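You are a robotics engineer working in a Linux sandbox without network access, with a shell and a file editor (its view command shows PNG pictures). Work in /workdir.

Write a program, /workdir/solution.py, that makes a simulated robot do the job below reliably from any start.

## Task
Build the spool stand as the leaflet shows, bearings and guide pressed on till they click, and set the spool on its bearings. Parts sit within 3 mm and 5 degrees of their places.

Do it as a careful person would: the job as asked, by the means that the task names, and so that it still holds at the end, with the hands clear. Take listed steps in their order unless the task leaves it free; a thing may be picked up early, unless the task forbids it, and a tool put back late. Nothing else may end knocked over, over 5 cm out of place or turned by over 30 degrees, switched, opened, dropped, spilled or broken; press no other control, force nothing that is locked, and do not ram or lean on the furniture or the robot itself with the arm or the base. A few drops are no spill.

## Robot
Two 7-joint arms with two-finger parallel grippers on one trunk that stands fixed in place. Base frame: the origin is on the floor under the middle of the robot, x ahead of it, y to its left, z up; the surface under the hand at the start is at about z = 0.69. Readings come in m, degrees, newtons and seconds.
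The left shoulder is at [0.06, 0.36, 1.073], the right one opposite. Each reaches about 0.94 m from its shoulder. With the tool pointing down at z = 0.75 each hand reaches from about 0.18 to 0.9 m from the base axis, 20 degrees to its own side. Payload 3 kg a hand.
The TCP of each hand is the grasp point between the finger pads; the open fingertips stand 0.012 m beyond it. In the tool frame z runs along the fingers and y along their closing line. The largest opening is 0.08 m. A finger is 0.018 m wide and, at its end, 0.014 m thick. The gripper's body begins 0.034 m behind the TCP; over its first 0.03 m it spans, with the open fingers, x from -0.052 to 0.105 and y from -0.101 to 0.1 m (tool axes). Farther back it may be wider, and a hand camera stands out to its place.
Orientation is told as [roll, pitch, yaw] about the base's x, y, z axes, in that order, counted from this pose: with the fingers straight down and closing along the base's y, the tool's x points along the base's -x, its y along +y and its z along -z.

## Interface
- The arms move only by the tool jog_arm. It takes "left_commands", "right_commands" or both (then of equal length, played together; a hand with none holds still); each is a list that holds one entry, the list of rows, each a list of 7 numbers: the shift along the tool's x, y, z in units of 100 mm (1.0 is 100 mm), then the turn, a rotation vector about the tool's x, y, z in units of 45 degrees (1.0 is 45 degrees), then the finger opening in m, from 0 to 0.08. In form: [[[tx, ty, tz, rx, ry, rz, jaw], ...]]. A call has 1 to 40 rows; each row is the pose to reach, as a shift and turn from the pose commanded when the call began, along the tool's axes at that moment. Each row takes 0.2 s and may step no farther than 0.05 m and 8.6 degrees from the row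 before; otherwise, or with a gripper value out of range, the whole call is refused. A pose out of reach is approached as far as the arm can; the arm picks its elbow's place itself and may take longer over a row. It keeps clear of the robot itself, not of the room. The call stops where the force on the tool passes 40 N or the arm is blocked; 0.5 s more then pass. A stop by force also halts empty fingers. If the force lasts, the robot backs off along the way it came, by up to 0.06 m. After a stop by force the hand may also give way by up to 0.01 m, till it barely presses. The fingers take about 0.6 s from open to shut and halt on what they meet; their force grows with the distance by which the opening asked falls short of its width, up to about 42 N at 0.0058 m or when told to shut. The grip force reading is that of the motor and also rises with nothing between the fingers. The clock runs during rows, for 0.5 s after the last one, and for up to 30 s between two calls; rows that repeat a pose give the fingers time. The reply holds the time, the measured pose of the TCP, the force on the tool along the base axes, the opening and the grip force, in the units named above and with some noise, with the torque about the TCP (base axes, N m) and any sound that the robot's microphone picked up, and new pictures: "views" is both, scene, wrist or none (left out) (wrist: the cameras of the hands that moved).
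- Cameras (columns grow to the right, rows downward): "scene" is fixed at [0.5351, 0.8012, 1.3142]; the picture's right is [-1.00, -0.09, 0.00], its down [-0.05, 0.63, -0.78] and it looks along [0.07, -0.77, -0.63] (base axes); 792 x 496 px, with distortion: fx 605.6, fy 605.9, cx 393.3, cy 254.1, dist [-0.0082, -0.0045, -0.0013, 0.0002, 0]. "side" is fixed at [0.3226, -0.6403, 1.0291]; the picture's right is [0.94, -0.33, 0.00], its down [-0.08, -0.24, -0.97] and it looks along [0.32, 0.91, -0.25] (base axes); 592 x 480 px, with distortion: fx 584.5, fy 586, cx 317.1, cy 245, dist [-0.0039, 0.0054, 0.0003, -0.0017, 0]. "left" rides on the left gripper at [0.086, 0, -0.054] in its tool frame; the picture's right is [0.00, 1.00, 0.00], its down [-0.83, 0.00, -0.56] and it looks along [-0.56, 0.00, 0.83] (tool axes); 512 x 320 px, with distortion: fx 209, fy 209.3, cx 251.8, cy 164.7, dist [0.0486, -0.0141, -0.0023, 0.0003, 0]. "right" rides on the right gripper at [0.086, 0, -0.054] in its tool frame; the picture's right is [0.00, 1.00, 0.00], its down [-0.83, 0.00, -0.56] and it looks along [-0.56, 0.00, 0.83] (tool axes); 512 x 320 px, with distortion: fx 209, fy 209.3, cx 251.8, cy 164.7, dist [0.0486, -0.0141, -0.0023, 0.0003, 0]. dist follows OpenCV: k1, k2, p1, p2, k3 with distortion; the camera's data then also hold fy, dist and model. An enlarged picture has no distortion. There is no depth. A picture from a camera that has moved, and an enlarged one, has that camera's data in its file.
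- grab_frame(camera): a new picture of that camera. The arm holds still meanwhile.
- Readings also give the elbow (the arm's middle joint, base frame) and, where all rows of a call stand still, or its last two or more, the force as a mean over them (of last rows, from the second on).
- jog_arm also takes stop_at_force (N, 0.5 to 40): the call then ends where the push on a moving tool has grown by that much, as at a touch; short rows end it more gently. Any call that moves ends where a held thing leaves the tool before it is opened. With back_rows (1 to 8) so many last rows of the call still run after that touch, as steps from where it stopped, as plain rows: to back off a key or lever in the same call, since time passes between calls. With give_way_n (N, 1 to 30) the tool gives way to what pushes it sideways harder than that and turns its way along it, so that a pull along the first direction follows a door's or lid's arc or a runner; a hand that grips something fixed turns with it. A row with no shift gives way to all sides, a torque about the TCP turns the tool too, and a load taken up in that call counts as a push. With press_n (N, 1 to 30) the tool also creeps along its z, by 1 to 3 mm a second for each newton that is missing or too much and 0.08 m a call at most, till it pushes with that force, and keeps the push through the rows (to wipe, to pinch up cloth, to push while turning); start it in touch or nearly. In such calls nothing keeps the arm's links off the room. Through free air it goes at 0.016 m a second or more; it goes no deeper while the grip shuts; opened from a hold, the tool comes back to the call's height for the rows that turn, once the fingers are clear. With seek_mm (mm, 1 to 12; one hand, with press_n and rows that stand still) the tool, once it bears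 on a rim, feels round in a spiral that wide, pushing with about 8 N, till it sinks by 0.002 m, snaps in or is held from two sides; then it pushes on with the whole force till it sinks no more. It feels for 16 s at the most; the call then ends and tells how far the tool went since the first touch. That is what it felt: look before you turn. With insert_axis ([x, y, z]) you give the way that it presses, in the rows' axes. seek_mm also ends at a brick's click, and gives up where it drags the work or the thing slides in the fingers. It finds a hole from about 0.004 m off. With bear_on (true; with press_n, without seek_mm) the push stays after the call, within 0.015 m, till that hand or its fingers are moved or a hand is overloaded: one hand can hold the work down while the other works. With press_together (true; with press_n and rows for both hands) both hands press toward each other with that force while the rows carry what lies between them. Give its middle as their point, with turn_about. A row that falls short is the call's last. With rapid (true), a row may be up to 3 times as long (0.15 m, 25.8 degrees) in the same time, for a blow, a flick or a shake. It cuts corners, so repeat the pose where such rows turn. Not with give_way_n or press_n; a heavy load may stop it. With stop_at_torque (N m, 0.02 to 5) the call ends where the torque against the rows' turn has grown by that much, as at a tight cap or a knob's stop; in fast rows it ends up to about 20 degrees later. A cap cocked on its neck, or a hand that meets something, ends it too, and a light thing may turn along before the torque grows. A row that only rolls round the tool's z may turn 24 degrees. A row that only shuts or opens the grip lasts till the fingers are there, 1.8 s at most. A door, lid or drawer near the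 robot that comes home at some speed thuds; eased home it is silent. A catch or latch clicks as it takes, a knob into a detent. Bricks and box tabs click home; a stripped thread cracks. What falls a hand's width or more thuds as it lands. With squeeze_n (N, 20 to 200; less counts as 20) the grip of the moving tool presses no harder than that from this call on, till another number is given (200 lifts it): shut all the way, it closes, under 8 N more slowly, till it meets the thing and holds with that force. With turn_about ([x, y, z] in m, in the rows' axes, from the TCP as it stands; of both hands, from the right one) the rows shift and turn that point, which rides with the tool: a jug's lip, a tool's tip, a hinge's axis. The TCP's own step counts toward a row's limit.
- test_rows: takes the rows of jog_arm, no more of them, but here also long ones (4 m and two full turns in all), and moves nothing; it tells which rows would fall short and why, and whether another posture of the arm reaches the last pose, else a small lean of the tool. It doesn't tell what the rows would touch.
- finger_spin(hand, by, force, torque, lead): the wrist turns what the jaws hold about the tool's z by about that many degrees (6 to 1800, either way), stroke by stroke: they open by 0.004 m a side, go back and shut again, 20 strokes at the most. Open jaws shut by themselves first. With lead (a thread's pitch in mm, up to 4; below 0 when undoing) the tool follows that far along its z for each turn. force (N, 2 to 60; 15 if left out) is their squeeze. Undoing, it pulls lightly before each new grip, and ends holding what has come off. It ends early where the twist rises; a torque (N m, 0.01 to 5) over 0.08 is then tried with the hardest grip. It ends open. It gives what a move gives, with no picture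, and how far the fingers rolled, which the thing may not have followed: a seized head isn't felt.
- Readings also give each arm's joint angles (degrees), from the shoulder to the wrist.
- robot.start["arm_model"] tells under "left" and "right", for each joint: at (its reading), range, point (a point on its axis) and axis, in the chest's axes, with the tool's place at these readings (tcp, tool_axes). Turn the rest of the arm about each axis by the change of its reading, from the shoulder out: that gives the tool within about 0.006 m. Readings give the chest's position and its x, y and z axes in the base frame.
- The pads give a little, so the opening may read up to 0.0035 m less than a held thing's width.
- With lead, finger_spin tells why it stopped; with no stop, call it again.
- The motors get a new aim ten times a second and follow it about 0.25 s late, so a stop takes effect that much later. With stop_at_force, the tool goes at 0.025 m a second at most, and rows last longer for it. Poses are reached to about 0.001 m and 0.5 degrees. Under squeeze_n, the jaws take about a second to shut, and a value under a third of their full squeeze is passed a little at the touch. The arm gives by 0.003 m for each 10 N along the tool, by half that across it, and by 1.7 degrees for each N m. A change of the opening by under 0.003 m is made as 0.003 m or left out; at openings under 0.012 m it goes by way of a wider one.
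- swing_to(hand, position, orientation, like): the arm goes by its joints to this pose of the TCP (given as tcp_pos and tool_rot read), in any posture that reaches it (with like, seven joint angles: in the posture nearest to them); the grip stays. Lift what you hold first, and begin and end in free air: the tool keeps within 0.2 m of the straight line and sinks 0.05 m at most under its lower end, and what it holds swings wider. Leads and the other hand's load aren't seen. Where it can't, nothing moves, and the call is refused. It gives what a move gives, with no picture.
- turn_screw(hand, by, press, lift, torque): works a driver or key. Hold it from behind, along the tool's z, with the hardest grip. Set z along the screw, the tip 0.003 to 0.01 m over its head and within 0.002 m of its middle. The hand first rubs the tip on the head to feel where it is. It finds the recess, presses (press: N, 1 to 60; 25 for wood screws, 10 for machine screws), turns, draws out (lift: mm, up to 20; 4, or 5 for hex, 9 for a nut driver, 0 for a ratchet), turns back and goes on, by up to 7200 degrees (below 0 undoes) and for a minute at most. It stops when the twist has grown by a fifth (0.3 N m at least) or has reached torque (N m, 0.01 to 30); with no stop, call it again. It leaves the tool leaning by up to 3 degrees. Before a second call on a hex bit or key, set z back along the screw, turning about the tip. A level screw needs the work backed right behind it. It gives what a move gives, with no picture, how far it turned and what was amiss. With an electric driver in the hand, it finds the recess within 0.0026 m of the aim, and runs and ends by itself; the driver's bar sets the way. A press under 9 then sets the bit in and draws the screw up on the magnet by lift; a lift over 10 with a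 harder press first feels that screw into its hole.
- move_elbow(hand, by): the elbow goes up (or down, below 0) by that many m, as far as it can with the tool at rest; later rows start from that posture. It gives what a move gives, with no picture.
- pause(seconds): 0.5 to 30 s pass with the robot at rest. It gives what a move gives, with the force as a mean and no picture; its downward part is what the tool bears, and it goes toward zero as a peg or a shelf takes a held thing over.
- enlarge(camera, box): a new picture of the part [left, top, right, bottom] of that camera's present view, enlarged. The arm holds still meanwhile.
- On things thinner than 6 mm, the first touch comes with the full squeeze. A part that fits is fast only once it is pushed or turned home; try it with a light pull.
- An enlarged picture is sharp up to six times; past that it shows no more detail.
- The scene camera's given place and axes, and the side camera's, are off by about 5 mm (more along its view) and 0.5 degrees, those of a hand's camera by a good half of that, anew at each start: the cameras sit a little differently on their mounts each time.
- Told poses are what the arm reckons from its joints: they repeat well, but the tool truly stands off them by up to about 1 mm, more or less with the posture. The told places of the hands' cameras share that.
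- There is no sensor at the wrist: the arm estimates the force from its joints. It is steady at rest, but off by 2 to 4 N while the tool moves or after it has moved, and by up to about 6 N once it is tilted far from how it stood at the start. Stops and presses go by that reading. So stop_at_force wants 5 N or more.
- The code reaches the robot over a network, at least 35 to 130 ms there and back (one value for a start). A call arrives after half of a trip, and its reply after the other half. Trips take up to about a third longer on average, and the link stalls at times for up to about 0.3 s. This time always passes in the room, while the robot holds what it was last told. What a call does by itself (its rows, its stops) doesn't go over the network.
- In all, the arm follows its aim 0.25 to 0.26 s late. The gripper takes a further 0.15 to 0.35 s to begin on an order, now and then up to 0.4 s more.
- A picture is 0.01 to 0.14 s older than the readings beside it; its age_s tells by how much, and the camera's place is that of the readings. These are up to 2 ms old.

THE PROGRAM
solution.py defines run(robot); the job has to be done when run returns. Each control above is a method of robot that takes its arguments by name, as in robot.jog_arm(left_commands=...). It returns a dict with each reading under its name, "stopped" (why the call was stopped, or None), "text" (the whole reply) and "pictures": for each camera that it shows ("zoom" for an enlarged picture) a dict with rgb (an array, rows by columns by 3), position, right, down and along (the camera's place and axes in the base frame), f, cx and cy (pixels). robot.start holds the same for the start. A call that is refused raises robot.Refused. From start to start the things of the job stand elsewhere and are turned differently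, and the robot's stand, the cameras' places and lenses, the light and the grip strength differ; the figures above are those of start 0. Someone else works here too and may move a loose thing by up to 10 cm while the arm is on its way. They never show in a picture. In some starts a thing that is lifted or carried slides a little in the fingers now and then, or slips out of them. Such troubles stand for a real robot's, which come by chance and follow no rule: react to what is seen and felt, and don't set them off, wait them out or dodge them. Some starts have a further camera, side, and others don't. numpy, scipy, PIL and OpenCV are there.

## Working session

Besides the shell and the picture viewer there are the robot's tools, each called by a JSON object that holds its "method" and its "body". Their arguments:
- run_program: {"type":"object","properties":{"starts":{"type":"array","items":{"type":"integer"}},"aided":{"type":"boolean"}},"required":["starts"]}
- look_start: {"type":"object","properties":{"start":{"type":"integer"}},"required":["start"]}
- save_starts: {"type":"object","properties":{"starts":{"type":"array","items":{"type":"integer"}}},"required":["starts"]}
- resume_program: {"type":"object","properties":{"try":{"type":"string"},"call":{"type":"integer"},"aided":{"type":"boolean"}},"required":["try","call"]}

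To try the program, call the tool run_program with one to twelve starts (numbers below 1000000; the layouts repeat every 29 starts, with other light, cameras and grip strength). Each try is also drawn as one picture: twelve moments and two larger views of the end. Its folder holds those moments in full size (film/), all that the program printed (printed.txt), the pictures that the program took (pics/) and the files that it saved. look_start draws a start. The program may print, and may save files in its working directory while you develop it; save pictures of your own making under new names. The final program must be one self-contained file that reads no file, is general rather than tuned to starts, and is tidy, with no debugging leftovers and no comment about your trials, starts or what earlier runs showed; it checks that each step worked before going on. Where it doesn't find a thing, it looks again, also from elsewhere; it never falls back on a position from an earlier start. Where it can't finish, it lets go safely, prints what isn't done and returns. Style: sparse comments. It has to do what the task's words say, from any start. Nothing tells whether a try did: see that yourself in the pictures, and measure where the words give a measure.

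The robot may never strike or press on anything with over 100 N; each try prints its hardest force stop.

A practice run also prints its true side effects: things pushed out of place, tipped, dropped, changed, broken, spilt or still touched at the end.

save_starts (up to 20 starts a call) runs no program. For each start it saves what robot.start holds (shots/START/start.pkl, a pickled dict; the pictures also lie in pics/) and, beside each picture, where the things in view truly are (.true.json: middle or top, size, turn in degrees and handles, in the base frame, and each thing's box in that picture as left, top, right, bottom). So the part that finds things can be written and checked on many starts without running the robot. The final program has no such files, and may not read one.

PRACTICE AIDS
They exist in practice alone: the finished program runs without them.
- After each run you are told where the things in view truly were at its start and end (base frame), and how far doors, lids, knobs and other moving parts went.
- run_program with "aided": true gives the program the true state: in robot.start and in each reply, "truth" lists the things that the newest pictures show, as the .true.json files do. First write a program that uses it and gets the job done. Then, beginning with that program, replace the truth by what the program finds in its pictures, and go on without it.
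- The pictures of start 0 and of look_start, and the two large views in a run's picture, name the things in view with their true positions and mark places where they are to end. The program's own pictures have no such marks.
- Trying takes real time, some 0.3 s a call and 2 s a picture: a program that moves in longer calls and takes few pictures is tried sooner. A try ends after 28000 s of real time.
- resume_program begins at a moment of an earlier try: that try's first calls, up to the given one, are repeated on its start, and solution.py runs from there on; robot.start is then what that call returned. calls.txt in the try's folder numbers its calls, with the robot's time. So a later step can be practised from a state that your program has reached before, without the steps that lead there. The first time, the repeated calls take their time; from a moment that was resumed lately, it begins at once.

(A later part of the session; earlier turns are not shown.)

View /tmp/m.png

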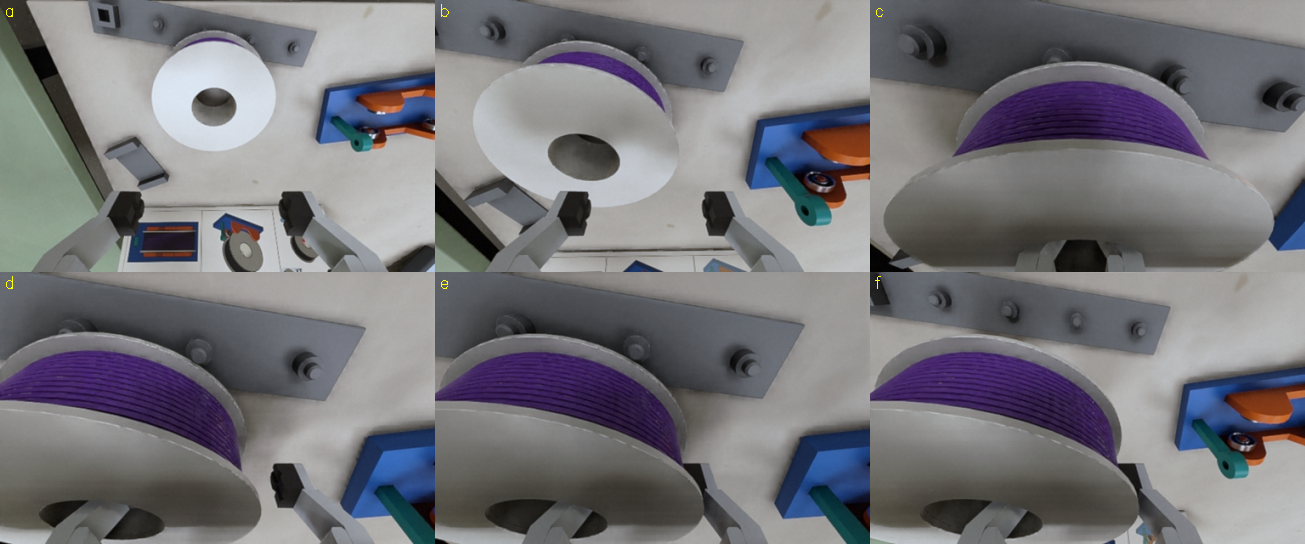

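```bash
cd /workdir; ls; wc -l src/*.py; ls dev | head -80
```

```text
dev
pics
runs
shots
solution.py
src
start0
tools_summary.py
  124 src/a_geom.py
  277 src/b_vision.py
  184 src/c_arm.py
  115 src/d_room.py
  174 src/e_survey.py
  248 src/f_hands.py
   42 src/g_push.py
  643 src/h_job.py
    4 src/z_run.py
 1811 total
ba.pkl
brief.sh
cal1.py
cal2.py
col.py
dry.py
e1.py
ev.sh
geo1.py
geo2.py
geo3.py
geo4.py
hooks.py
last.sh
leaflets.pkl
lib.py
lib0.py
mk.sh
mont.py
mounts.pkl
off.py
old_push.py
plot_rooms.py
res.sh
rooms.pkl
sub.py
sum.sh
t1.py
t_any.py
t_bear.py
t_bear2.py
t_edge.py
t_fp.py
t_gap.py
t_gap2.py
t_hit.py
t_near.py
t_pa.py
t_plan.py
t_plan2.py
t_refit.py
t_right.py
t_show.py
t_side.py
t_sil.py
t_slide.py
t_sp.py
t_speck.py
t_survey.py
t_x.py
x_bear.py
x_drag.py
x_drop.py
x_elbow.py
x_force.py
x_frame.py
x_hit.py
x_ins.py
x_look.py
x_poke.py
x_rep.py
x_res.py
x_run.py
x_sil.py
x_survey.py
```

```bash
cd /workdir; cat src/a_geom.py src/b_vision.py
```

```text
import contextlib
import copy
import itertools

import cv2
import numpy as np
from scipy.ndimage import gaussian_filter1d
from scipy.spatial import ConvexHull, cKDTree
from scipy.spatial.transform import Rotation

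MM, TABLE = 0.001, 0.69
X, Y, UP = np.eye(3)


class Trouble(Exception):
    """A step did not work; the caller may look again and retry."""


# ---------------------------------------------------------------- poses (4 x 4)

def pose(rot=None, pos=(0, 0, 0)):
    out = np.eye(4)
    if rot is not None:
        out[:3, :3] = rot
    out[:3, 3] = pos
    return out


def shift(x, y, z):
    return pose(None, (x, y, z))


def turn(axis, degrees):
    axis = np.eye(3)["xyz".index(axis)] if isinstance(axis, str) else unit(axis)
    return pose(Rotation.from_rotvec(axis * np.radians(degrees)).as_matrix())


def facing(x, z, pos):
    return pose(np.stack([x, np.cross(z, x), z], 1), pos)


def twist(x):
    return pose(Rotation.from_rotvec(x[3:]).as_matrix(), x[:3])


def untwist(p):
    return np.r_[p[:3, 3], Rotation.from_matrix(p[:3, :3]).as_rotvec()]


def inv(p):
    return pose(p[:3, :3].T, -p[:3, :3].T @ p[:3, 3])


def put(p, points):
    return np.asarray(points) @ p[:3, :3].T + p[:3, 3]


def unit(v):
    v = np.asarray(v, float)
    return v / np.maximum(np.linalg.norm(v, axis=-1, keepdims=True), 1e-12)


def heading(degrees):
    return np.array([np.cos(np.radians(degrees)), np.sin(np.radians(degrees)), 0.0])


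def bearing_of(v):
    return float(np.degrees(np.arctan2(v[1], v[0])))


def wrap(degrees):
    return (degrees + 180) % 360 - 180


def flat(x, y, z, yaw):
    return shift(x, y, z) @ turn("z", yaw)


def raised(p, height):
    return shift(0, 0, height) @ p


def drawn_off(tool, height):
    """The tool this much higher, on a way that keeps its pads in their planes."""
    way = UP - tool[:3, 1] * tool[2, 1]
    return shift(*way * height / max(way[2], 0.3)) @ tool


def tilt_of(p):
    return np.degrees(np.arccos(np.clip(p[..., 2, 2], -1, 1)))


def apart(a, b):
    d = untwist(inv(a) @ b)
    return float(np.linalg.norm(d[:3])), float(np.degrees(np.linalg.norm(d[3:])))


def between(a, b, t):
    rot = a[:3, :3] @ twist(untwist(inv(a) @ b) * t)[:3, :3]
    return pose(rot, a[:3, 3] * (1 - t) + b[:3, 3] * t)


def stepped(poses, step):
    """The way through these poses, after the first, in steps of at most this length and 7 degrees."""
    path = []
    for a, b in zip(poses, poses[1:]):
        far, turned = apart(a, b)
        count = int(max(far / step, turned / 7)) + 1
        path += [between(a, b, (k + 1) / count) for k in range(count)]
    return path


DOWN = pose(np.diag([-1.0, 1.0, -1.0]))
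FLIP, OVER = turn("z", 180), turn("y", 180)
CAMERA = pose(np.array([[0, -0.8273, -0.5617], [1, 0, 0], [0, -0.5617, 0.8273]]), (0.086, 0, -0.054))
CAMERA[:3, :3] = Rotation.from_matrix(CAMERA[:3, :3]).as_matrix()


def hold(point, yaw, lean=0):
    """Tool pose at a point: fingers down, camera toward yaw + 180, the hand leaning toward yaw."""
    return flat(*point, yaw) @ turn("y", lean) @ DOWN


OPEN, STRETCHED = 0.08, 40
# ---------------------------------------------------------------- pictures and edge fitting

def tint(rgb, name):
    """How strongly pixels show a part's colour: about 0 on the table, 1 on the part."""
    r, g, b = (rgb[..., k] + 6.0 for k in range(3))
    if name == "orange":
        glare = np.interp(r, (200, 245), (1, 1.9))
        return np.minimum(glare * np.minimum((r - g) / (r + g) / 0.26, (r - b) / (r + b) / 0.40), 1.1)
    if name == "blue":
        return np.minimum((b - r) / (b + r) / 0.30, (b - g) / (b + g) / 0.14)
    if name == "teal":
        return np.minimum(np.minimum((g - r) / (g + r), (b - r) / (b + r)) / 0.28, 1.3 + (g - b) / (g + b) / 0.15)
    if name == "purple":
        return np.minimum((r - g) / (r + g) / 0.16, (b - g) / (b + g) / 0.24)
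    raise ValueError(name)


class Picture:
    """An undistorted, white-balanced picture from a hand's camera."""

    def __init__(self, raw, hand, mount, white=(1, 1, 1)):
        self.rgb = (raw["rgb"] / np.asarray(white)).astype(np.float32)
        self.f, self.centre = raw["f"], np.array([raw["cx"], raw["cy"]])
        self.size = np.array(self.rgb.shape[1::-1])
        self.hand, self.mount, self.hidden = hand, mount, np.zeros(self.rgb.shape[:2], np.uint8)

    @property
    def camera(self):
        return self.hand @ self.mount

    def project(self, points):
        q = put(inv(self.camera), points)
        return q[..., :2] / np.maximum(q[..., 2:], 1e-3) * self.f + self.centre

    def ray(self, uv):
        d = (np.asarray(uv, float) - self.centre) / self.f
        return unit(np.concatenate([d, np.ones_like(d[..., :1])], -1)) @ self.camera[:3, :3].T

    def on_level(self, uv, z):
        eye, d = self.camera[:3, 3], self.ray(uv)
        return eye + d * (z - eye[2]) / d[..., 2:]

    def sample(self, uv, image=None):
        image, spots = self.rgb if image is None else image, np.reshape(uv, (-1, 2)).astype(np.float32)
        table = np.concatenate([spots, np.zeros((1024 - len(spots) % 1024, 2), np.float32)]).reshape(-1, 1024, 2)
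        values = cv2.remap(image, table, None, cv2.INTER_LINEAR, borderMode=cv2.BORDER_REPLICATE)
        return values.reshape(-1, *image.shape[2:])[:len(spots)].reshape(*np.shape(uv)[:-1], *image.shape[2:])

    def hide(self, points):
        cv2.fillConvexPoly(self.hidden, cv2.convexHull(self.project(points).clip(-9e3, 9e3).astype(np.int32)), 1)

    def hide_fingers(self, jaw):
        for side in (-1, 1):
            for zs, ys in (((-0.008, 0.013), (-0.001, 0.016)), ((-0.035, -0.006), (0.005, 0.03))):
                self.hide(put(self.hand, [(x, side * (jaw / 2 + y), z) for x in (-0.012, 0.012) for y in ys for z in zs]))

    def shows(self, uv, margin=0):
        return ((uv > margin) & (uv < self.size - 1 - margin)).all(-1) & (self.sample(uv, self.hidden) == 0)


class Shape:
    """Sample points on a part's edges, each with the normals of the two faces that meet there.

    An OUTLINE is a silhouette of the part's colour, a CREASE lies between two faces in view. On a face that
    looks at the camera, a STEP is where it gets darker, and a HOLE where it does so within the part's colour."""
    OUTLINE, CREASE, HOLE, STEP = range(4)

    def __init__(self, colour=None, palest=0.5):
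        self.colour, self.palest, self.rows = colour, palest, []

    def line(self, a, b, face, other, kind, step):
        a, b = np.asarray(a, float), np.asarray(b, float)
        n = max(1, int(round(np.linalg.norm(b - a) / step)))
        for t in (np.arange(n) + 0.5) / n:
            self.rows.append(np.r_[a + (b - a) * t, unit(b - a), face, other, kind])

    def loop(self, corners, z, face, kind, step, at=np.eye(4), outward=1, least=1):
        rot = at[:3, :3]
        for a, b in zip(corners, np.roll(corners, -1, 0)):
            d, close = unit(b - a) * outward, min(step, np.linalg.norm(b - a) / least)
            self.line(put(at, [*a, z]), put(at, [*b, z]), rot @ [0, 0, face], rot @ [d[1], -d[0], 0], kind, close)

    def prism(self, corners, z0, z1, step, at=np.eye(4)):
        self.loop(corners, z1, 1, self.OUTLINE, step, at)
        self.loop(corners, z0, -1, self.OUTLINE, step, at)
        sides = [at[:3, :3] @ [d[1], -d[0], 0] for d in unit(np.roll(corners, -1, 0) - corners)]
        for corner, face, other in zip(corners, sides, np.roll(sides, 1, 0)):
            self.line(put(at, [*corner, z0]), put(at, [*corner, z1]), face, other, self.OUTLINE, step / 2)

    def ring(self, radius, z, face, kind, n, at=np.eye(4), outward=1):
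        for a in np.arange(n) * 360 / n:
            out, rot = heading(a), at[:3, :3]
            self.rows.append(np.r_[put(at, out * radius + UP * z), rot @ heading(a + 90), rot @ UP * face,
                                   rot @ out * outward, kind])

    def points(self, at):
        return put(at, np.array(self.rows)[:, :3])

    def seen_from(self, eye):
        rows = np.array(self.rows)
        point, along, face, other, kind = rows[:, :3], rows[:, 3:6], rows[:, 6:9], rows[:, 9:12], rows[:, 12]
        view = unit(eye - point)
        a, b = (view * face).sum(1), (view * other).sum(1)
        show = np.where(kind == self.OUTLINE, a * b < 0, (a > 0.1) & ((b > 0.1) | (kind != self.CREASE)))
        out = np.where((kind == self.OUTLINE)[:, None], face + other, other)
        return point[show], along[show], out[show], kind[show]


def find_edges(picture, shape, at, reach):
    """Image edges within reach (m) of the shape's own: model points, pixels, normals, and how many were due."""
    point, along, out, kind = shape.seen_from(put(inv(at), picture.camera[:3, 3]))
    uv = picture.project(put(at, point))
    keep = picture.shows(uv, 5)
    point, along, out, kind, uv = (a[keep] for a in (point, along, out, kind, uv))
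    if not len(point):
        return point, uv, uv, 0
    tangent = unit(picture.project(put(at, point + along * 1e-4)) - uv)
    normal = tangent[:, ::-1] * [-1, 1]
    normal *= np.where(((picture.project(put(at, point + out * 1e-4)) - uv) * normal).sum(1) < 0, -1, 1)[:, None]
    span = np.maximum(reach * picture.f / np.linalg.norm(put(at, point) - picture.camera[:3, 3], axis=1), 1.5)
    s = np.arange(-np.ceil(span.max()) - 4, np.ceil(span.max()) + 4.1, 0.5)
    line = uv[:, None] + s[None, :, None] * normal[:, None]
    profile = sum(picture.sample(line + k * tangent[:, None]) for k in (-2, -1, 0, 1, 2)) / 5
    slope = gaussian_filter1d(profile, 1.8, axis=1, order=1) * 2
    smooth = gaussian_filter1d(profile, 1.5, axis=1)
    inner, outer = np.roll(smooth, 5, 1), np.roll(smooth, -5, 1)
    strength = np.linalg.norm(slope, axis=-1)
    good = strength > 0.03 * np.linalg.norm(smooth, axis=-1) + 1.0
    good &= (outer.sum(-1) < 0.85 * inner.sum(-1)) | (kind <= Shape.CREASE)[:, None]
    good &= (strength >= np.roll(strength, 1, 1)) & (strength >= np.roll(strength, -1, 1)) & (abs(s) <= span[:, None])
    if shape.colour:
        mine, theirs = tint(inner, shape.colour), tint(outer, shape.colour)
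        outline = (mine > shape.palest) * (theirs < mine - 0.7 * shape.palest) * np.interp(theirs / shape.palest, (1.2, 2.8), (1, 0.05))
        good = good * np.select([kind[:, None] == Shape.OUTLINE, kind[:, None] == Shape.STEP], [outline, 1], (mine > 0.5) & (theirs > 0.1))
    score = good * strength * np.exp(-0.5 * (s / span[:, None]) ** 2)
    i, rows = score.argmax(1).clip(1, len(s) - 2), np.arange(len(point))
    lo, mid, hi = strength[rows, i - 1], strength[rows, i], strength[rows, i + 1]
    offset = s[i] + 0.25 * (lo - hi) / np.minimum(lo - 2 * mid + hi, -1e-6)
    ok = score[rows, i] > 0
    return point[ok], (uv + offset[:, None] * normal)[ok], normal[ok], len(point)


def contrast(picture, shape, at, offsets, gap=0.7 * MM):
    """For each offset of the shape (in its own axes): how well its bright-to-dark steps meet the picture's."""
    rows = np.array(shape.rows)
    rows = rows[rows[:, 12] == Shape.STEP]
    light = np.log(picture.rgb.mean(-1) + 6)
    inner, outer = (picture.sample(picture.project(put(at, offsets[:, None] + rows[:, :3] + way * rows[:, 9:12])), light)
                    for way in (-gap, gap))
    return (inner - outer).clip(-0.7, 0.7).mean(1) / 0.7


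def grid(*spans, step):
    return np.array(list(itertools.product(*(np.arange(-round(s / step), round(s / step) + 1) * step for s in spans))))


def misfit(picture, at, edges):
    point, pixel, normal, _ = edges
    return ((picture.project(put(at, point)) - pixel) * normal).sum(1)


def refine(residuals, x, soft):
    """Robust Gauss-Newton steps on x, which is scaled so that its prior is 0 give or take 1."""
    for _ in range(4):
        r = residuals(x)
        jac = np.stack([(residuals(x + step) - r) / 0.01 for step in np.eye(len(x)) * 0.01], 1)
        weight = min(1, 60 / len(r)) / (soft ** 2 + r ** 2)
        x = x - np.linalg.solve(jac.T * weight @ jac + np.eye(len(x)), jac.T * weight @ r + x)
    return x


def fit(picture, shape, guess, slack, reach):
    """The part's pose from its edges, and the share of them that agree.

    slack: how far each of the guess's own six freedoms may be off (m, degrees; 0 holds it)."""
    slack, x = np.r_[slack[:3], np.radians(slack[3:])], np.zeros(6)
    scale = picture.f / np.linalg.norm(shape.points(guess).mean(0) - picture.camera[:3, 3])
    for step in (reach, reach, reach / 2, reach / 4, 0.5 * MM, 0.4 * MM):
        edges = find_edges(picture, shape, guess @ twist(x * slack), step)
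        if len(edges[0]) < 8:
            return guess, 0.0
        x = refine(lambda y: misfit(picture, guess @ twist(y * slack), edges), x, max(0.5, 0.25 * step * scale))
    at = guess @ twist(x * slack)
    return at, float((abs(misfit(picture, at, edges)) < max(1, 0.2 * MM * scale)).sum() / edges[3])


def covered(picture, shape, at):
    """How many pixels of the part's colour lie within its hull."""
    probe = copy.copy(picture)
    probe.hidden = 0 * picture.hidden
    probe.hide(shape.points(at))
    return (tint(picture.rgb[probe.hidden > 0], shape.colour) > 0.5).sum()


def fit_near(picture, shape, guess, slack, reach, others):
    """Like fit; where few edges agree, it tries the other guesses too."""
    at, share = fit(picture, shape, guess, slack, reach)
    fits = [fit(picture, shape, other, slack, reach) for other in others if share < 0.72]
    least = 0.98 * covered(picture, shape, at)
    fits = [(far, more) for far, more in fits if more > max(share + 0.12, 0.55) and covered(picture, shape, far) > least]
    return max([(at, share), *fits], key=lambda f: f[1])


def fit_level(picture, shape, guess, reach):
    """Like fit, for a part that rests level. The base's crease and outline are easily taken for each other."""
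    slack = (reach / 2, reach / 2, MM * (shape is not GUIDE), 0.4, 0.4, 4)
    at, share = fit(picture, shape, guess, slack, reach)
    level = flat(*at[:2, 3], guess[2, 3], bearing_of(at[:3, 0]))
    others = [level @ shift(*by) for by in grid(0.0035, 0.0035, 0, step=0.0035) if shape is BASE and share < 0.95]
    return max([(at, share)] + [fit(picture, shape, other, slack, 0.002) for other in others], key=lambda f: f[1])


def box(x0, x1, y0, y1):
    return np.array([(x0, y0), (x1, y0), (x1, y1), (x0, y1)])


# ---------------------------------------------------------------- the parts
# Base: origin in the middle of its top, x toward the guide's socket.
# Frame: origin in the middle of its foot, half-way through the plate; y to the lobes, z along the pins.
# Bearing: origin in the middle of its upper face. Guide: origin at its foot, x through the eye.
# Spool: origin in its middle, y along its axis.

BASE_HEIGHT, BASE_OUTLINE = 0.016, box(-0.084, 0.084, -0.043, 0.043)
SLOT_X, SLOT_Y, SLOT_DEPTH, SOCKET_X = -0.012, 0.0285, 0.010, 0.070
PLATE, PIN_X, PIN_Y, PIN_TOP, BEARING_TOP = 0.008, 0.042, 0.028, 0.0135, 0.0125
EYE, SOCKET_DEPTH, SPOOL_HEIGHT = 0.067, 0.010, 0.087
LOBE = [(0.042 + 0.018 * np.cos(a), 0.032 + 0.018 * np.sin(a)) for a in np.radians(np.arange(0, 151, 15))]
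FRAME_OUTLINE = np.array([(-0.06, 0), (0.06, 0), *LOBE, (0.014, 0.02), (-0.014, 0.02), *[(-x, y) for x, y in LOBE[::-1]]])
BASE_HOLES = [box(SLOT_X - 0.0603, SLOT_X + 0.0603, y - 0.0042, y + 0.0042) for y in (SLOT_Y, -SLOT_Y)]
BASE_HOLES.append(box(SOCKET_X - 0.0052, SOCKET_X + 0.0052, -0.0052, 0.0052))


def base_shape():
    shape = Shape("blue", 0.18)
    shape.prism(BASE_OUTLINE, -0.014, 0, 0.004)
    shape.loop(BASE_OUTLINE, 0, 1, Shape.CREASE, 0.004)
    for hole in BASE_HOLES:
        shape.loop(hole, 0, 1, Shape.HOLE, 0.004, outward=-1, least=6)
    return shape


def frame_shape():
    shape = Shape("orange")
    shape.prism(FRAME_OUTLINE, -PLATE / 2, PLATE / 2, 0.003)
    return shape


def bearing_shape():
    shape = Shape()
    shape.ring(0.00586, -0.0003, 1, Shape.STEP, 24)
    shape.ring(0.00931, -0.0003, 1, Shape.STEP, 36, outward=-1)
    return shape


def circle(radius, n):
    return np.array([heading(a)[:2] * radius for a in np.arange(n) * 360 / n])


def guide_shape():
    shape = Shape("teal")
    shape.prism(box(-0.005, 0.005, -0.005, 0.005), 0, 0.055, 0.003)
    shape.prism(circle(0.011, 24), -0.005, 0.005, 0.003, facing(Y, X, (0, 0, EYE)))
    return shape


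def spool_shape():
    shape = Shape("purple", 0.2)
    for a in range(0, 360, 5):
        out, before, after, along = put(turn("x", 90), [heading(a + b) for b in (0, -2.5, 2.5, 90)])
        shape.line(out * 0.064 - Y * 0.018, out * 0.064 + Y * 0.018, before, after, Shape.OUTLINE, 0.003)
        for side in (-1, 1):
            shape.rows.append(np.r_[out * 0.07 + Y * side * 0.02, along, out, -Y * side, Shape.STEP])
    return shape


BASE, FRAME, BEARING, GUIDE, SPOOL = base_shape(), frame_shape(), bearing_shape(), guide_shape(), spool_shape()
SHAPES = {"base": BASE, "frame": FRAME, "bearing": BEARING, "guide": GUIDE, "spool": SPOOL}
```

```bash
cd /workdir; cat src/c_arm.py src/d_room.py
```

```text
# ---------------------------------------------------------------- one arm

def finger_shape(jaw):
    shape, face = Shape(), (1, 0, -1)
    for side in (-1, 1):
        def y(beyond):
            return side * (jaw / 2 + beyond)
        shape.line((0.00918, y(0.0035), 0.00938), (0.00918, y(0.0085), 0.00938), face, (0, 0, -1), Shape.STEP, MM)
        shape.line((0.00918, y(0.00934), 0.008), (0.00918, y(0.00934), -0.005), face, (0, -side, 0), Shape.STEP, 1.3 * MM)
        shape.line((-0.00918, y(0.0035), -0.00533), (-0.00918, y(0.0075), -0.00533), face, (1, 0, 0), Shape.STEP, MM)
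    return shape


class Arm:
    def __init__(self, robot, name, readings):
        self.robot, self.name, self.readings = robot, name, readings
        model = robot.start["arm_model"][name]
        self.zero, self.range = np.array(model["at"]), np.array(model["range"])
        self.axes, self.points = unit(model["axis"]), np.array(model["point"])
        self.home = pose(Rotation.from_matrix(np.transpose(model["tool_axes"])).as_matrix(), model["tcp"])
        self.chest = pose(np.transpose(robot.start["chest axes"]), robot.start["chest position"])
        self.shoulder = put(self.chest, self.points[0])
        self.aim, self.jaw = self.pose, min(self.width, OPEN)
        self.mount, self.white, self.load, self.sounds = CAMERA, np.ones(3), None, ""

    def read(self, key):
        return np.array(self.readings[f"{self.name}_{key}"], float)

    @property
    def pose(self):
        rot = Rotation.from_euler("xyz", self.read("tool_rot"), degrees=True).as_matrix()
        return pose(rot, self.read("tcp_pos")) @ DOWN

    @property
    def width(self):
        return float(self.read("gripper_width"))

    def forward(self, q):
        """Tool poses, joint axes and joint points for rows of joint angles."""
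        chain, axes, points = np.tile(self.chest, (len(q), 1, 1)), [], []
        for angle, axis, point in zip(np.radians(q - self.zero).T, self.axes, self.points):
            axes.append(chain[:, :3, :3] @ axis)
            points.append(chain[:, :3, :3] @ point + chain[:, :3, 3])
            step = np.tile(np.eye(4), (len(q), 1, 1))
            step[:, :3, :3] = Rotation.from_rotvec(np.outer(angle, axis)).as_matrix()
            step[:, :3, 3] = point - step[:, :3, :3] @ point
            chain = chain @ step
        return chain @ self.home, np.stack(axes, 1), np.stack(points, 1)

    def solve(self, poses, any_roll=False):
        """Elbow-up joint angles for tool poses, their joint points, and the room left to any limit (degrees)."""
        poses = np.array(poses).reshape(-1, 4, 4)
        q = np.tile([0.0, 20, 0, 100, 0, 60, 0], (len(poses), 1))
        way = poses[:, :3, 3] - 0.2 * poses[:, :3, 2] - self.shoulder
        q[:, 0] = np.degrees(np.arctan2(way[:, 1], way[:, 0])) * np.sign(self.axes[0, 2])
        for used in [[0, 1, 3, 4, 5]] * 19 + [[0, 1, 2, 3, 4, 5]] * 4:
            tool, axes, points = self.forward(q)
            tip, z = tool[:, None, :3, 3], tool[:, None, :3, 2]
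            error = np.concatenate([poses[:, :3, 3] - tip[:, 0], 0.3 * (poses[:, :3, 2] - z[:, 0])], 1)
            jac = np.concatenate([np.cross(axes, tip - points), 0.3 * np.cross(axes, z)], 2)[:, used]
            normal = jac @ jac.transpose(0, 2, 1) + 4e-4 * np.eye(len(used))
            step = np.degrees(np.linalg.solve(normal, jac @ error[..., None])[..., 0])
            q[:, used] += step / np.maximum(abs(step).max(1, keepdims=True) / 20, 1)
            q[:, 3] = q[:, 3].clip(STRETCHED - 8, None)
        x, wanted, middle = tool[:, :3, 0], poses[:, :3, 0], self.range[6].mean()
        roll = np.degrees(np.arctan2((np.cross(x, wanted) * axes[:, 6]).sum(1), (x * wanted).sum(1)))
        q[:, 6] = middle + wrap(roll - middle)
        room = np.minimum(q - self.range[:, 0], self.range[:, 1] - q)[:, :6 if any_roll else 7]
        room = np.minimum(room.min(1), q[:, 3] - STRETCHED)
        return q, points, np.where(np.linalg.norm(error, axis=1) < 0.002, room, -90)

    def play(self, path, **options):
        """Plays poses as rows and tells whether the touch that was asked for ended them."""
        while path:
            back = inv(self.aim)
            steps = list(itertools.takewhile(lambda s: np.linalg.norm(s[3:]) < 2.8, (untwist(back @ p) for p in path[:40])))
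            rows = [[*map(float, s[:3] * 10), *map(float, np.degrees(s[3:]) / 45), float(self.jaw)] for s in steps]
            reply = self.robot.jog_arm(**{self.name + "_commands": [rows]}, **options)
            self.readings.update(reply)
            self.sounds += str(reply.get("heard") or "")
            played, path = [self.aim, *path[:len(rows)]], path[len(rows):]
            self.aim = played[-1]
            if reply["stopped"]:
                self.aim = min(stepped(played, 0.0003), key=lambda p: np.dot(apart(p, self.pose), (1, 0.0003)))
            if self.load and self.width < self.held - 0.003:
                kind, self.load = self.load.kind, None
                raise Trouble(f"the {kind} slipped out of the {self.name} hand")
            if reply["stopped"]:
                if "stop_at_force" not in options:
                    raise Trouble(f"the {self.name} arm was stopped: {reply['stopped']}")
                return True
        return False

    def feel(self, *targets, step, **options):
        """A move that may meet something and stay off its target."""
        return self.play(stepped([self.aim, *targets], step) + [targets[-1]], **options)

    def move(self, *targets, step=0.035):
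        """A move through free air, corrected till the hand is there."""
        for _ in range(3):
            self.play(stepped([self.aim, *targets], step) + [targets[-1]] * 2)
            far, turned = apart(self.aim, self.pose)
            if far < 0.0012 and turned < 1:
                return
            if far > 0.005 or turned > 3:
                self.lift_elbow()
            self.aim, targets = self.pose, targets[-1:]
        if far > 0.005 or turned > 3:
            raise Trouble(f"the {self.name} arm fell short")

    def track(self, target):
        """Close poses on the straight way to the target, turned as by evenly turning joints."""
        q0, q1 = self.read("joint angles"), self.solve(target)[0][0]
        share = np.linspace(0, 1, int(max(abs(q1 - q0).max() / 5, apart(self.aim, target)[0] / 0.018)) + 2)
        poses = self.forward(q0 + np.outer(share, q1 - q0))[0]
        poses[0], poses[-1] = self.aim, target
        poses[:, :3, 3] = np.linspace(self.aim[:3, 3], target[:3, 3], len(poses))
        return poses

    def lift_elbow(self):
        self.readings.update(self.robot.move_elbow(hand=self.name, by=0.2))
        self.aim = self.pose

    def grip(self, jaw):
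        self.jaw, self.load = jaw, None
        self.play([self.aim] * 3)
        return self.width

    def take(self, kind, at, low, high):
        """Shuts the fingers on a thing at this pose; their opening has to come to rest between low and high."""
        self.held = self.grip(0)
        if not low < self.held < high:
            raise Trouble(f"the {self.name} hand did not get hold of the {kind}")
        self.load = Thing(kind, inv(self.pose) @ at)

    def photo(self, points=None, margin=0.008):
        """An enlarged picture that shows these points, or the whole view."""
        view = Picture(self.robot.start["pictures"][self.name], self.pose, self.mount)
        low, high = np.zeros(2), view.size
        if points is not None:
            points = np.reshape(points, (-1, 3))
            uv = view.project(points)
            pad = margin * view.f / np.linalg.norm(points - view.camera[:3, 3], axis=1).min()
            low, high = (uv.min(0) - pad).clip(0, view.size), (uv.max(0) + pad).clip(0, view.size)
            half = view.size * np.clip(((high - low) / view.size).max(), 1 / 6, 1) / 2
            middle = ((low + high) / 2).clip(half, view.size - half)
            low, high = middle - half, middle + half
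        reply = self.robot.enlarge(camera=self.name, box=[int(round(v)) for v in (*low, *high)])
        raw = reply["pictures"]["zoom"]
        rot = Rotation.from_matrix(np.stack([raw["right"], raw["down"], raw["along"]], 1)).as_matrix()
        hand = pose(rot @ CAMERA[:3, :3].T, self.pose[:3, 3])
        picture = Picture(raw, hand, self.mount, self.white)
        picture.hide_fingers(self.width)
        return picture

    def calibrate(self):
        """Finds how the camera sits on the hand from pictures of the fingers."""
        shots = []
        for jaw in (0.03, OPEN):
            shape = finger_shape(self.grip(jaw))
            picture = self.photo(shape.points(self.pose), 0.012)
            picture.hidden[:] = 0
            shots.append((picture, shape))

        def remount(x):
            for picture, _ in shots:
                picture.mount = shift(*x[:3] * 3 * MM) @ CAMERA @ twist(np.r_[0, 0, 0, np.radians(x[3:] * 0.3)])

        def residuals(x):
            remount(x)
            return np.concatenate([misfit(p, p.hand, e) for (p, _), e in zip(shots, found)])

        offsets = grid(0.012, 0.012, 0.012, step=MM)
        score = sum(contrast(p, shape, p.hand, offsets, MM) for p, shape in shots)
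        x = np.r_[-offsets[score.argmax()] / (3 * MM), 0, 0, 0]
        for reach in (0.002, 0.0015, 0.001, 0.0005):
            remount(x)
            found = [find_edges(p, shape, p.hand, reach) for p, shape in shots]
            x = refine(residuals, x, 1.0)
        if (abs(residuals(x)) < 1).sum() < 0.5 * sum(e[3] for e in found):
            raise Trouble(f"the {self.name} camera does not show the fingers clearly")
        self.mount = shots[0][0].mount


# ---------------------------------------------------------------- what the hands have to keep off

def block(x0, x1, y0, y1, z0, z1, step=0.007):
    spans = ((x0, x1), (y0, y1), (z0, z1))
    points = np.array(list(itertools.product(*(np.linspace(a, b, int((b - a) / step) + 2) for a, b in spans))))
    return points[np.isclose(points[:, :, None], spans).any((1, 2))]


def drum(radius, z0, z1, step=0.007):
    points = block(-radius, radius, -radius, radius, z0, z1, step)
    points[:, :2] *= np.minimum(1, radius / (np.linalg.norm(points[:, :2], axis=1, keepdims=True) + 1e-9))
    return points


def frame_cloud(filled):
    """A frame's points, with a bearing on those of its pins that are filled."""
    plate = [FRAME.points(np.eye(4))[::2], block(-0.05, 0.05, 0.006, 0.014, -0.004, 0.004, 0.01)]
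    return np.concatenate(plate + [drum(0.011 if full else 0.004, 0.005, 0.015) + pin for pin, full in zip(PINS, filled)])


SAG = 0.008  # allowance for a load that slides down in the fingers
PEGS, PINS = (-0.106, -0.053, 0, 0.053, 0.106), [np.array([x, PIN_Y, 0]) for x in (-PIN_X, PIN_X)]
CLOUDS = {
    "base": block(-0.084, 0.084, -0.043, 0.043, -BASE_HEIGHT, 0, 0.009),
    "frame": frame_cloud((True, True)),
    "bearing": drum(0.011, -0.007, 0),
    "board": np.concatenate([block(-0.128, 0.128, -0.02, 0.02, -0.004, 0, 0.009), [(x, 0, 0.014) for x in PEGS]]),
    "guide": np.concatenate([block(-0.005, 0.005, -0.005, 0.005, 0, 0.056), block(-0.005, 0.005, -0.011, 0.011, 0.056, 0.078)]),
    "spool": put(turn("x", 90), drum(0.07, -0.023, 0.023, 0.01)),
    "cradle": block(-0.05, 0.05, -0.03, 0.03, 0, 0.018, 0.009),
    "leaflet": block(0, 0, -0.23, 0.23, 0, 0.3, 0.012),
}


class Thing:
    """A thing at a pose, with the parts that are built onto it (at poses in its own axes).

    Unless it is askew, it is known to rest level at its first height."""

    def __init__(self, kind, at, askew=False):
        self.kind, self.at, self.askew, self.parts = kind, at, askew, []
        self.height, self.points = at[2, 3], CLOUDS[kind]

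    @property
    def place(self):
        return self.at[:3, 3]

    @property
    def level(self):
        return self.at if self.askew else flat(*self.place[:2], self.height, bearing_of(self.at[:3, 0]))

    @property
    def cloud(self):
        return put(self.at, np.concatenate([self.points] + [part.cloud for part in self.parts]))


def hand_boxes(jaw, solid):
    """Boxes (low corner, high corner) round the gripper's body, its camera and, last, the fingers; solid fills their gap."""
    boxes = [((-0.022, -0.104, -0.05), (0.022, 0.104, -0.034)), ((-0.032, -0.104, -0.105), (0.032, 0.104, -0.05)),
             ((-0.052, -0.018, -0.08), (0, 0.018, -0.036)), ((0, -0.024, -0.092), (0.107, 0.024, -0.036)),
             ((-0.034, -0.1, -0.14), (0.034, 0, -0.105))]
    for inner, outer, z0, z1 in ((0, 0.015, -0.008, 0.012), (0.002, 0.022, -0.021, -0.008), (0.006, 0.029, -0.034, -0.021)):
        inner, outer = 0 if solid else jaw / 2 + inner, jaw / 2 + outer
        boxes += [((-0.01, inner, z0), (0.01, outer, z1)), ((-0.01, -outer, z0), (0.01, -inner, z1))]
    return np.array(boxes)


def inset(outline, points):
    """How far points lie inside a convex outline."""
    return -(np.asarray(points)[..., :2] @ outline.equations[:, :2].T + outline.equations[:, 2]).max(-1)


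class Room:
    def __init__(self):
        self.things, self.top = [], None

    def all(self, *kinds):
        return [thing for thing in self.things if thing.kind in kinds]

    def one(self, kind):
        if not self.all(kind):
            raise Trouble(f"no {kind} is in sight")
        return self.all(kind)[0]

    def tree(self, skip=()):
        """The points of all things but these, and but what they rest on."""
        points = np.concatenate([t.cloud for t in self.things if t not in skip] + [[(9.0, 9.0, 9.0)]])
        return cKDTree(points[points[:, 2] > min((t.cloud[:, 2].min() + 0.003 * (1 + t.askew) for t in skip), default=0)])

    def distance(self, points, things):
        """Level distance from points to the nearest of these things."""
        cloud = np.concatenate([thing.cloud for thing in things] + [[(9.0, 9.0, 9.0)]])
        return cKDTree(cloud[:, :2]).query(np.asarray(points)[..., :2])[0]

    def clearance(self, arm, poses, jaw, skip=(), passing=False, limit=0.02):
        """For each tool pose, the gap (up to limit) between the things and the arm with its load; -1 out of reach."""
        poses, tree, boxes = np.array(poses).reshape(-1, 4, 4), self.tree(skip), hand_boxes(jaw, passing)
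        _, joints, room = arm.solve(poses, any_roll=passing)
        middle, half = boxes.mean(1), (boxes[:, 1] - boxes[:, 0]) / 2
        load, gaps = arm.load.cloud if arm.load else None, np.full(len(poses), -1.0)
        for k in np.flatnonzero(room > 0):
            at, (elbow, wrist) = poses[k], joints[k, 3:5]
            balls = np.array([put(at, (0, 0, -0.125)), put(at, (0, 0, -0.2)), wrist, 0.8 * wrist + 0.2 * elbow])
            gap = (tree.query(balls, distance_upper_bound=0.11)[0] - (0.05, 0.065, 0.085, 0.07)).min()
            near = put(inv(at), tree.data[tree.query_ball_point(put(at, (0, 0, -0.045)), 0.145 + limit)])
            near = near[near[:, 2] < 0.012 + limit]
            if len(near):
                gap = min(gap, np.linalg.norm((abs(near[:, None] - middle) - half).clip(0), axis=2).min())
            if arm.load:
                gap = min(gap, tree.query(put(at, load) - UP * SAG * passing, distance_upper_bound=limit)[0].min())
            height = put(at, middle)[:, 2] - half @ abs(at[2, :3]) - TABLE
            gaps[k] = min(gap, height[:-6].min(), limit) if height[-6:].min() > -0.002 else 0
        return gaps
```

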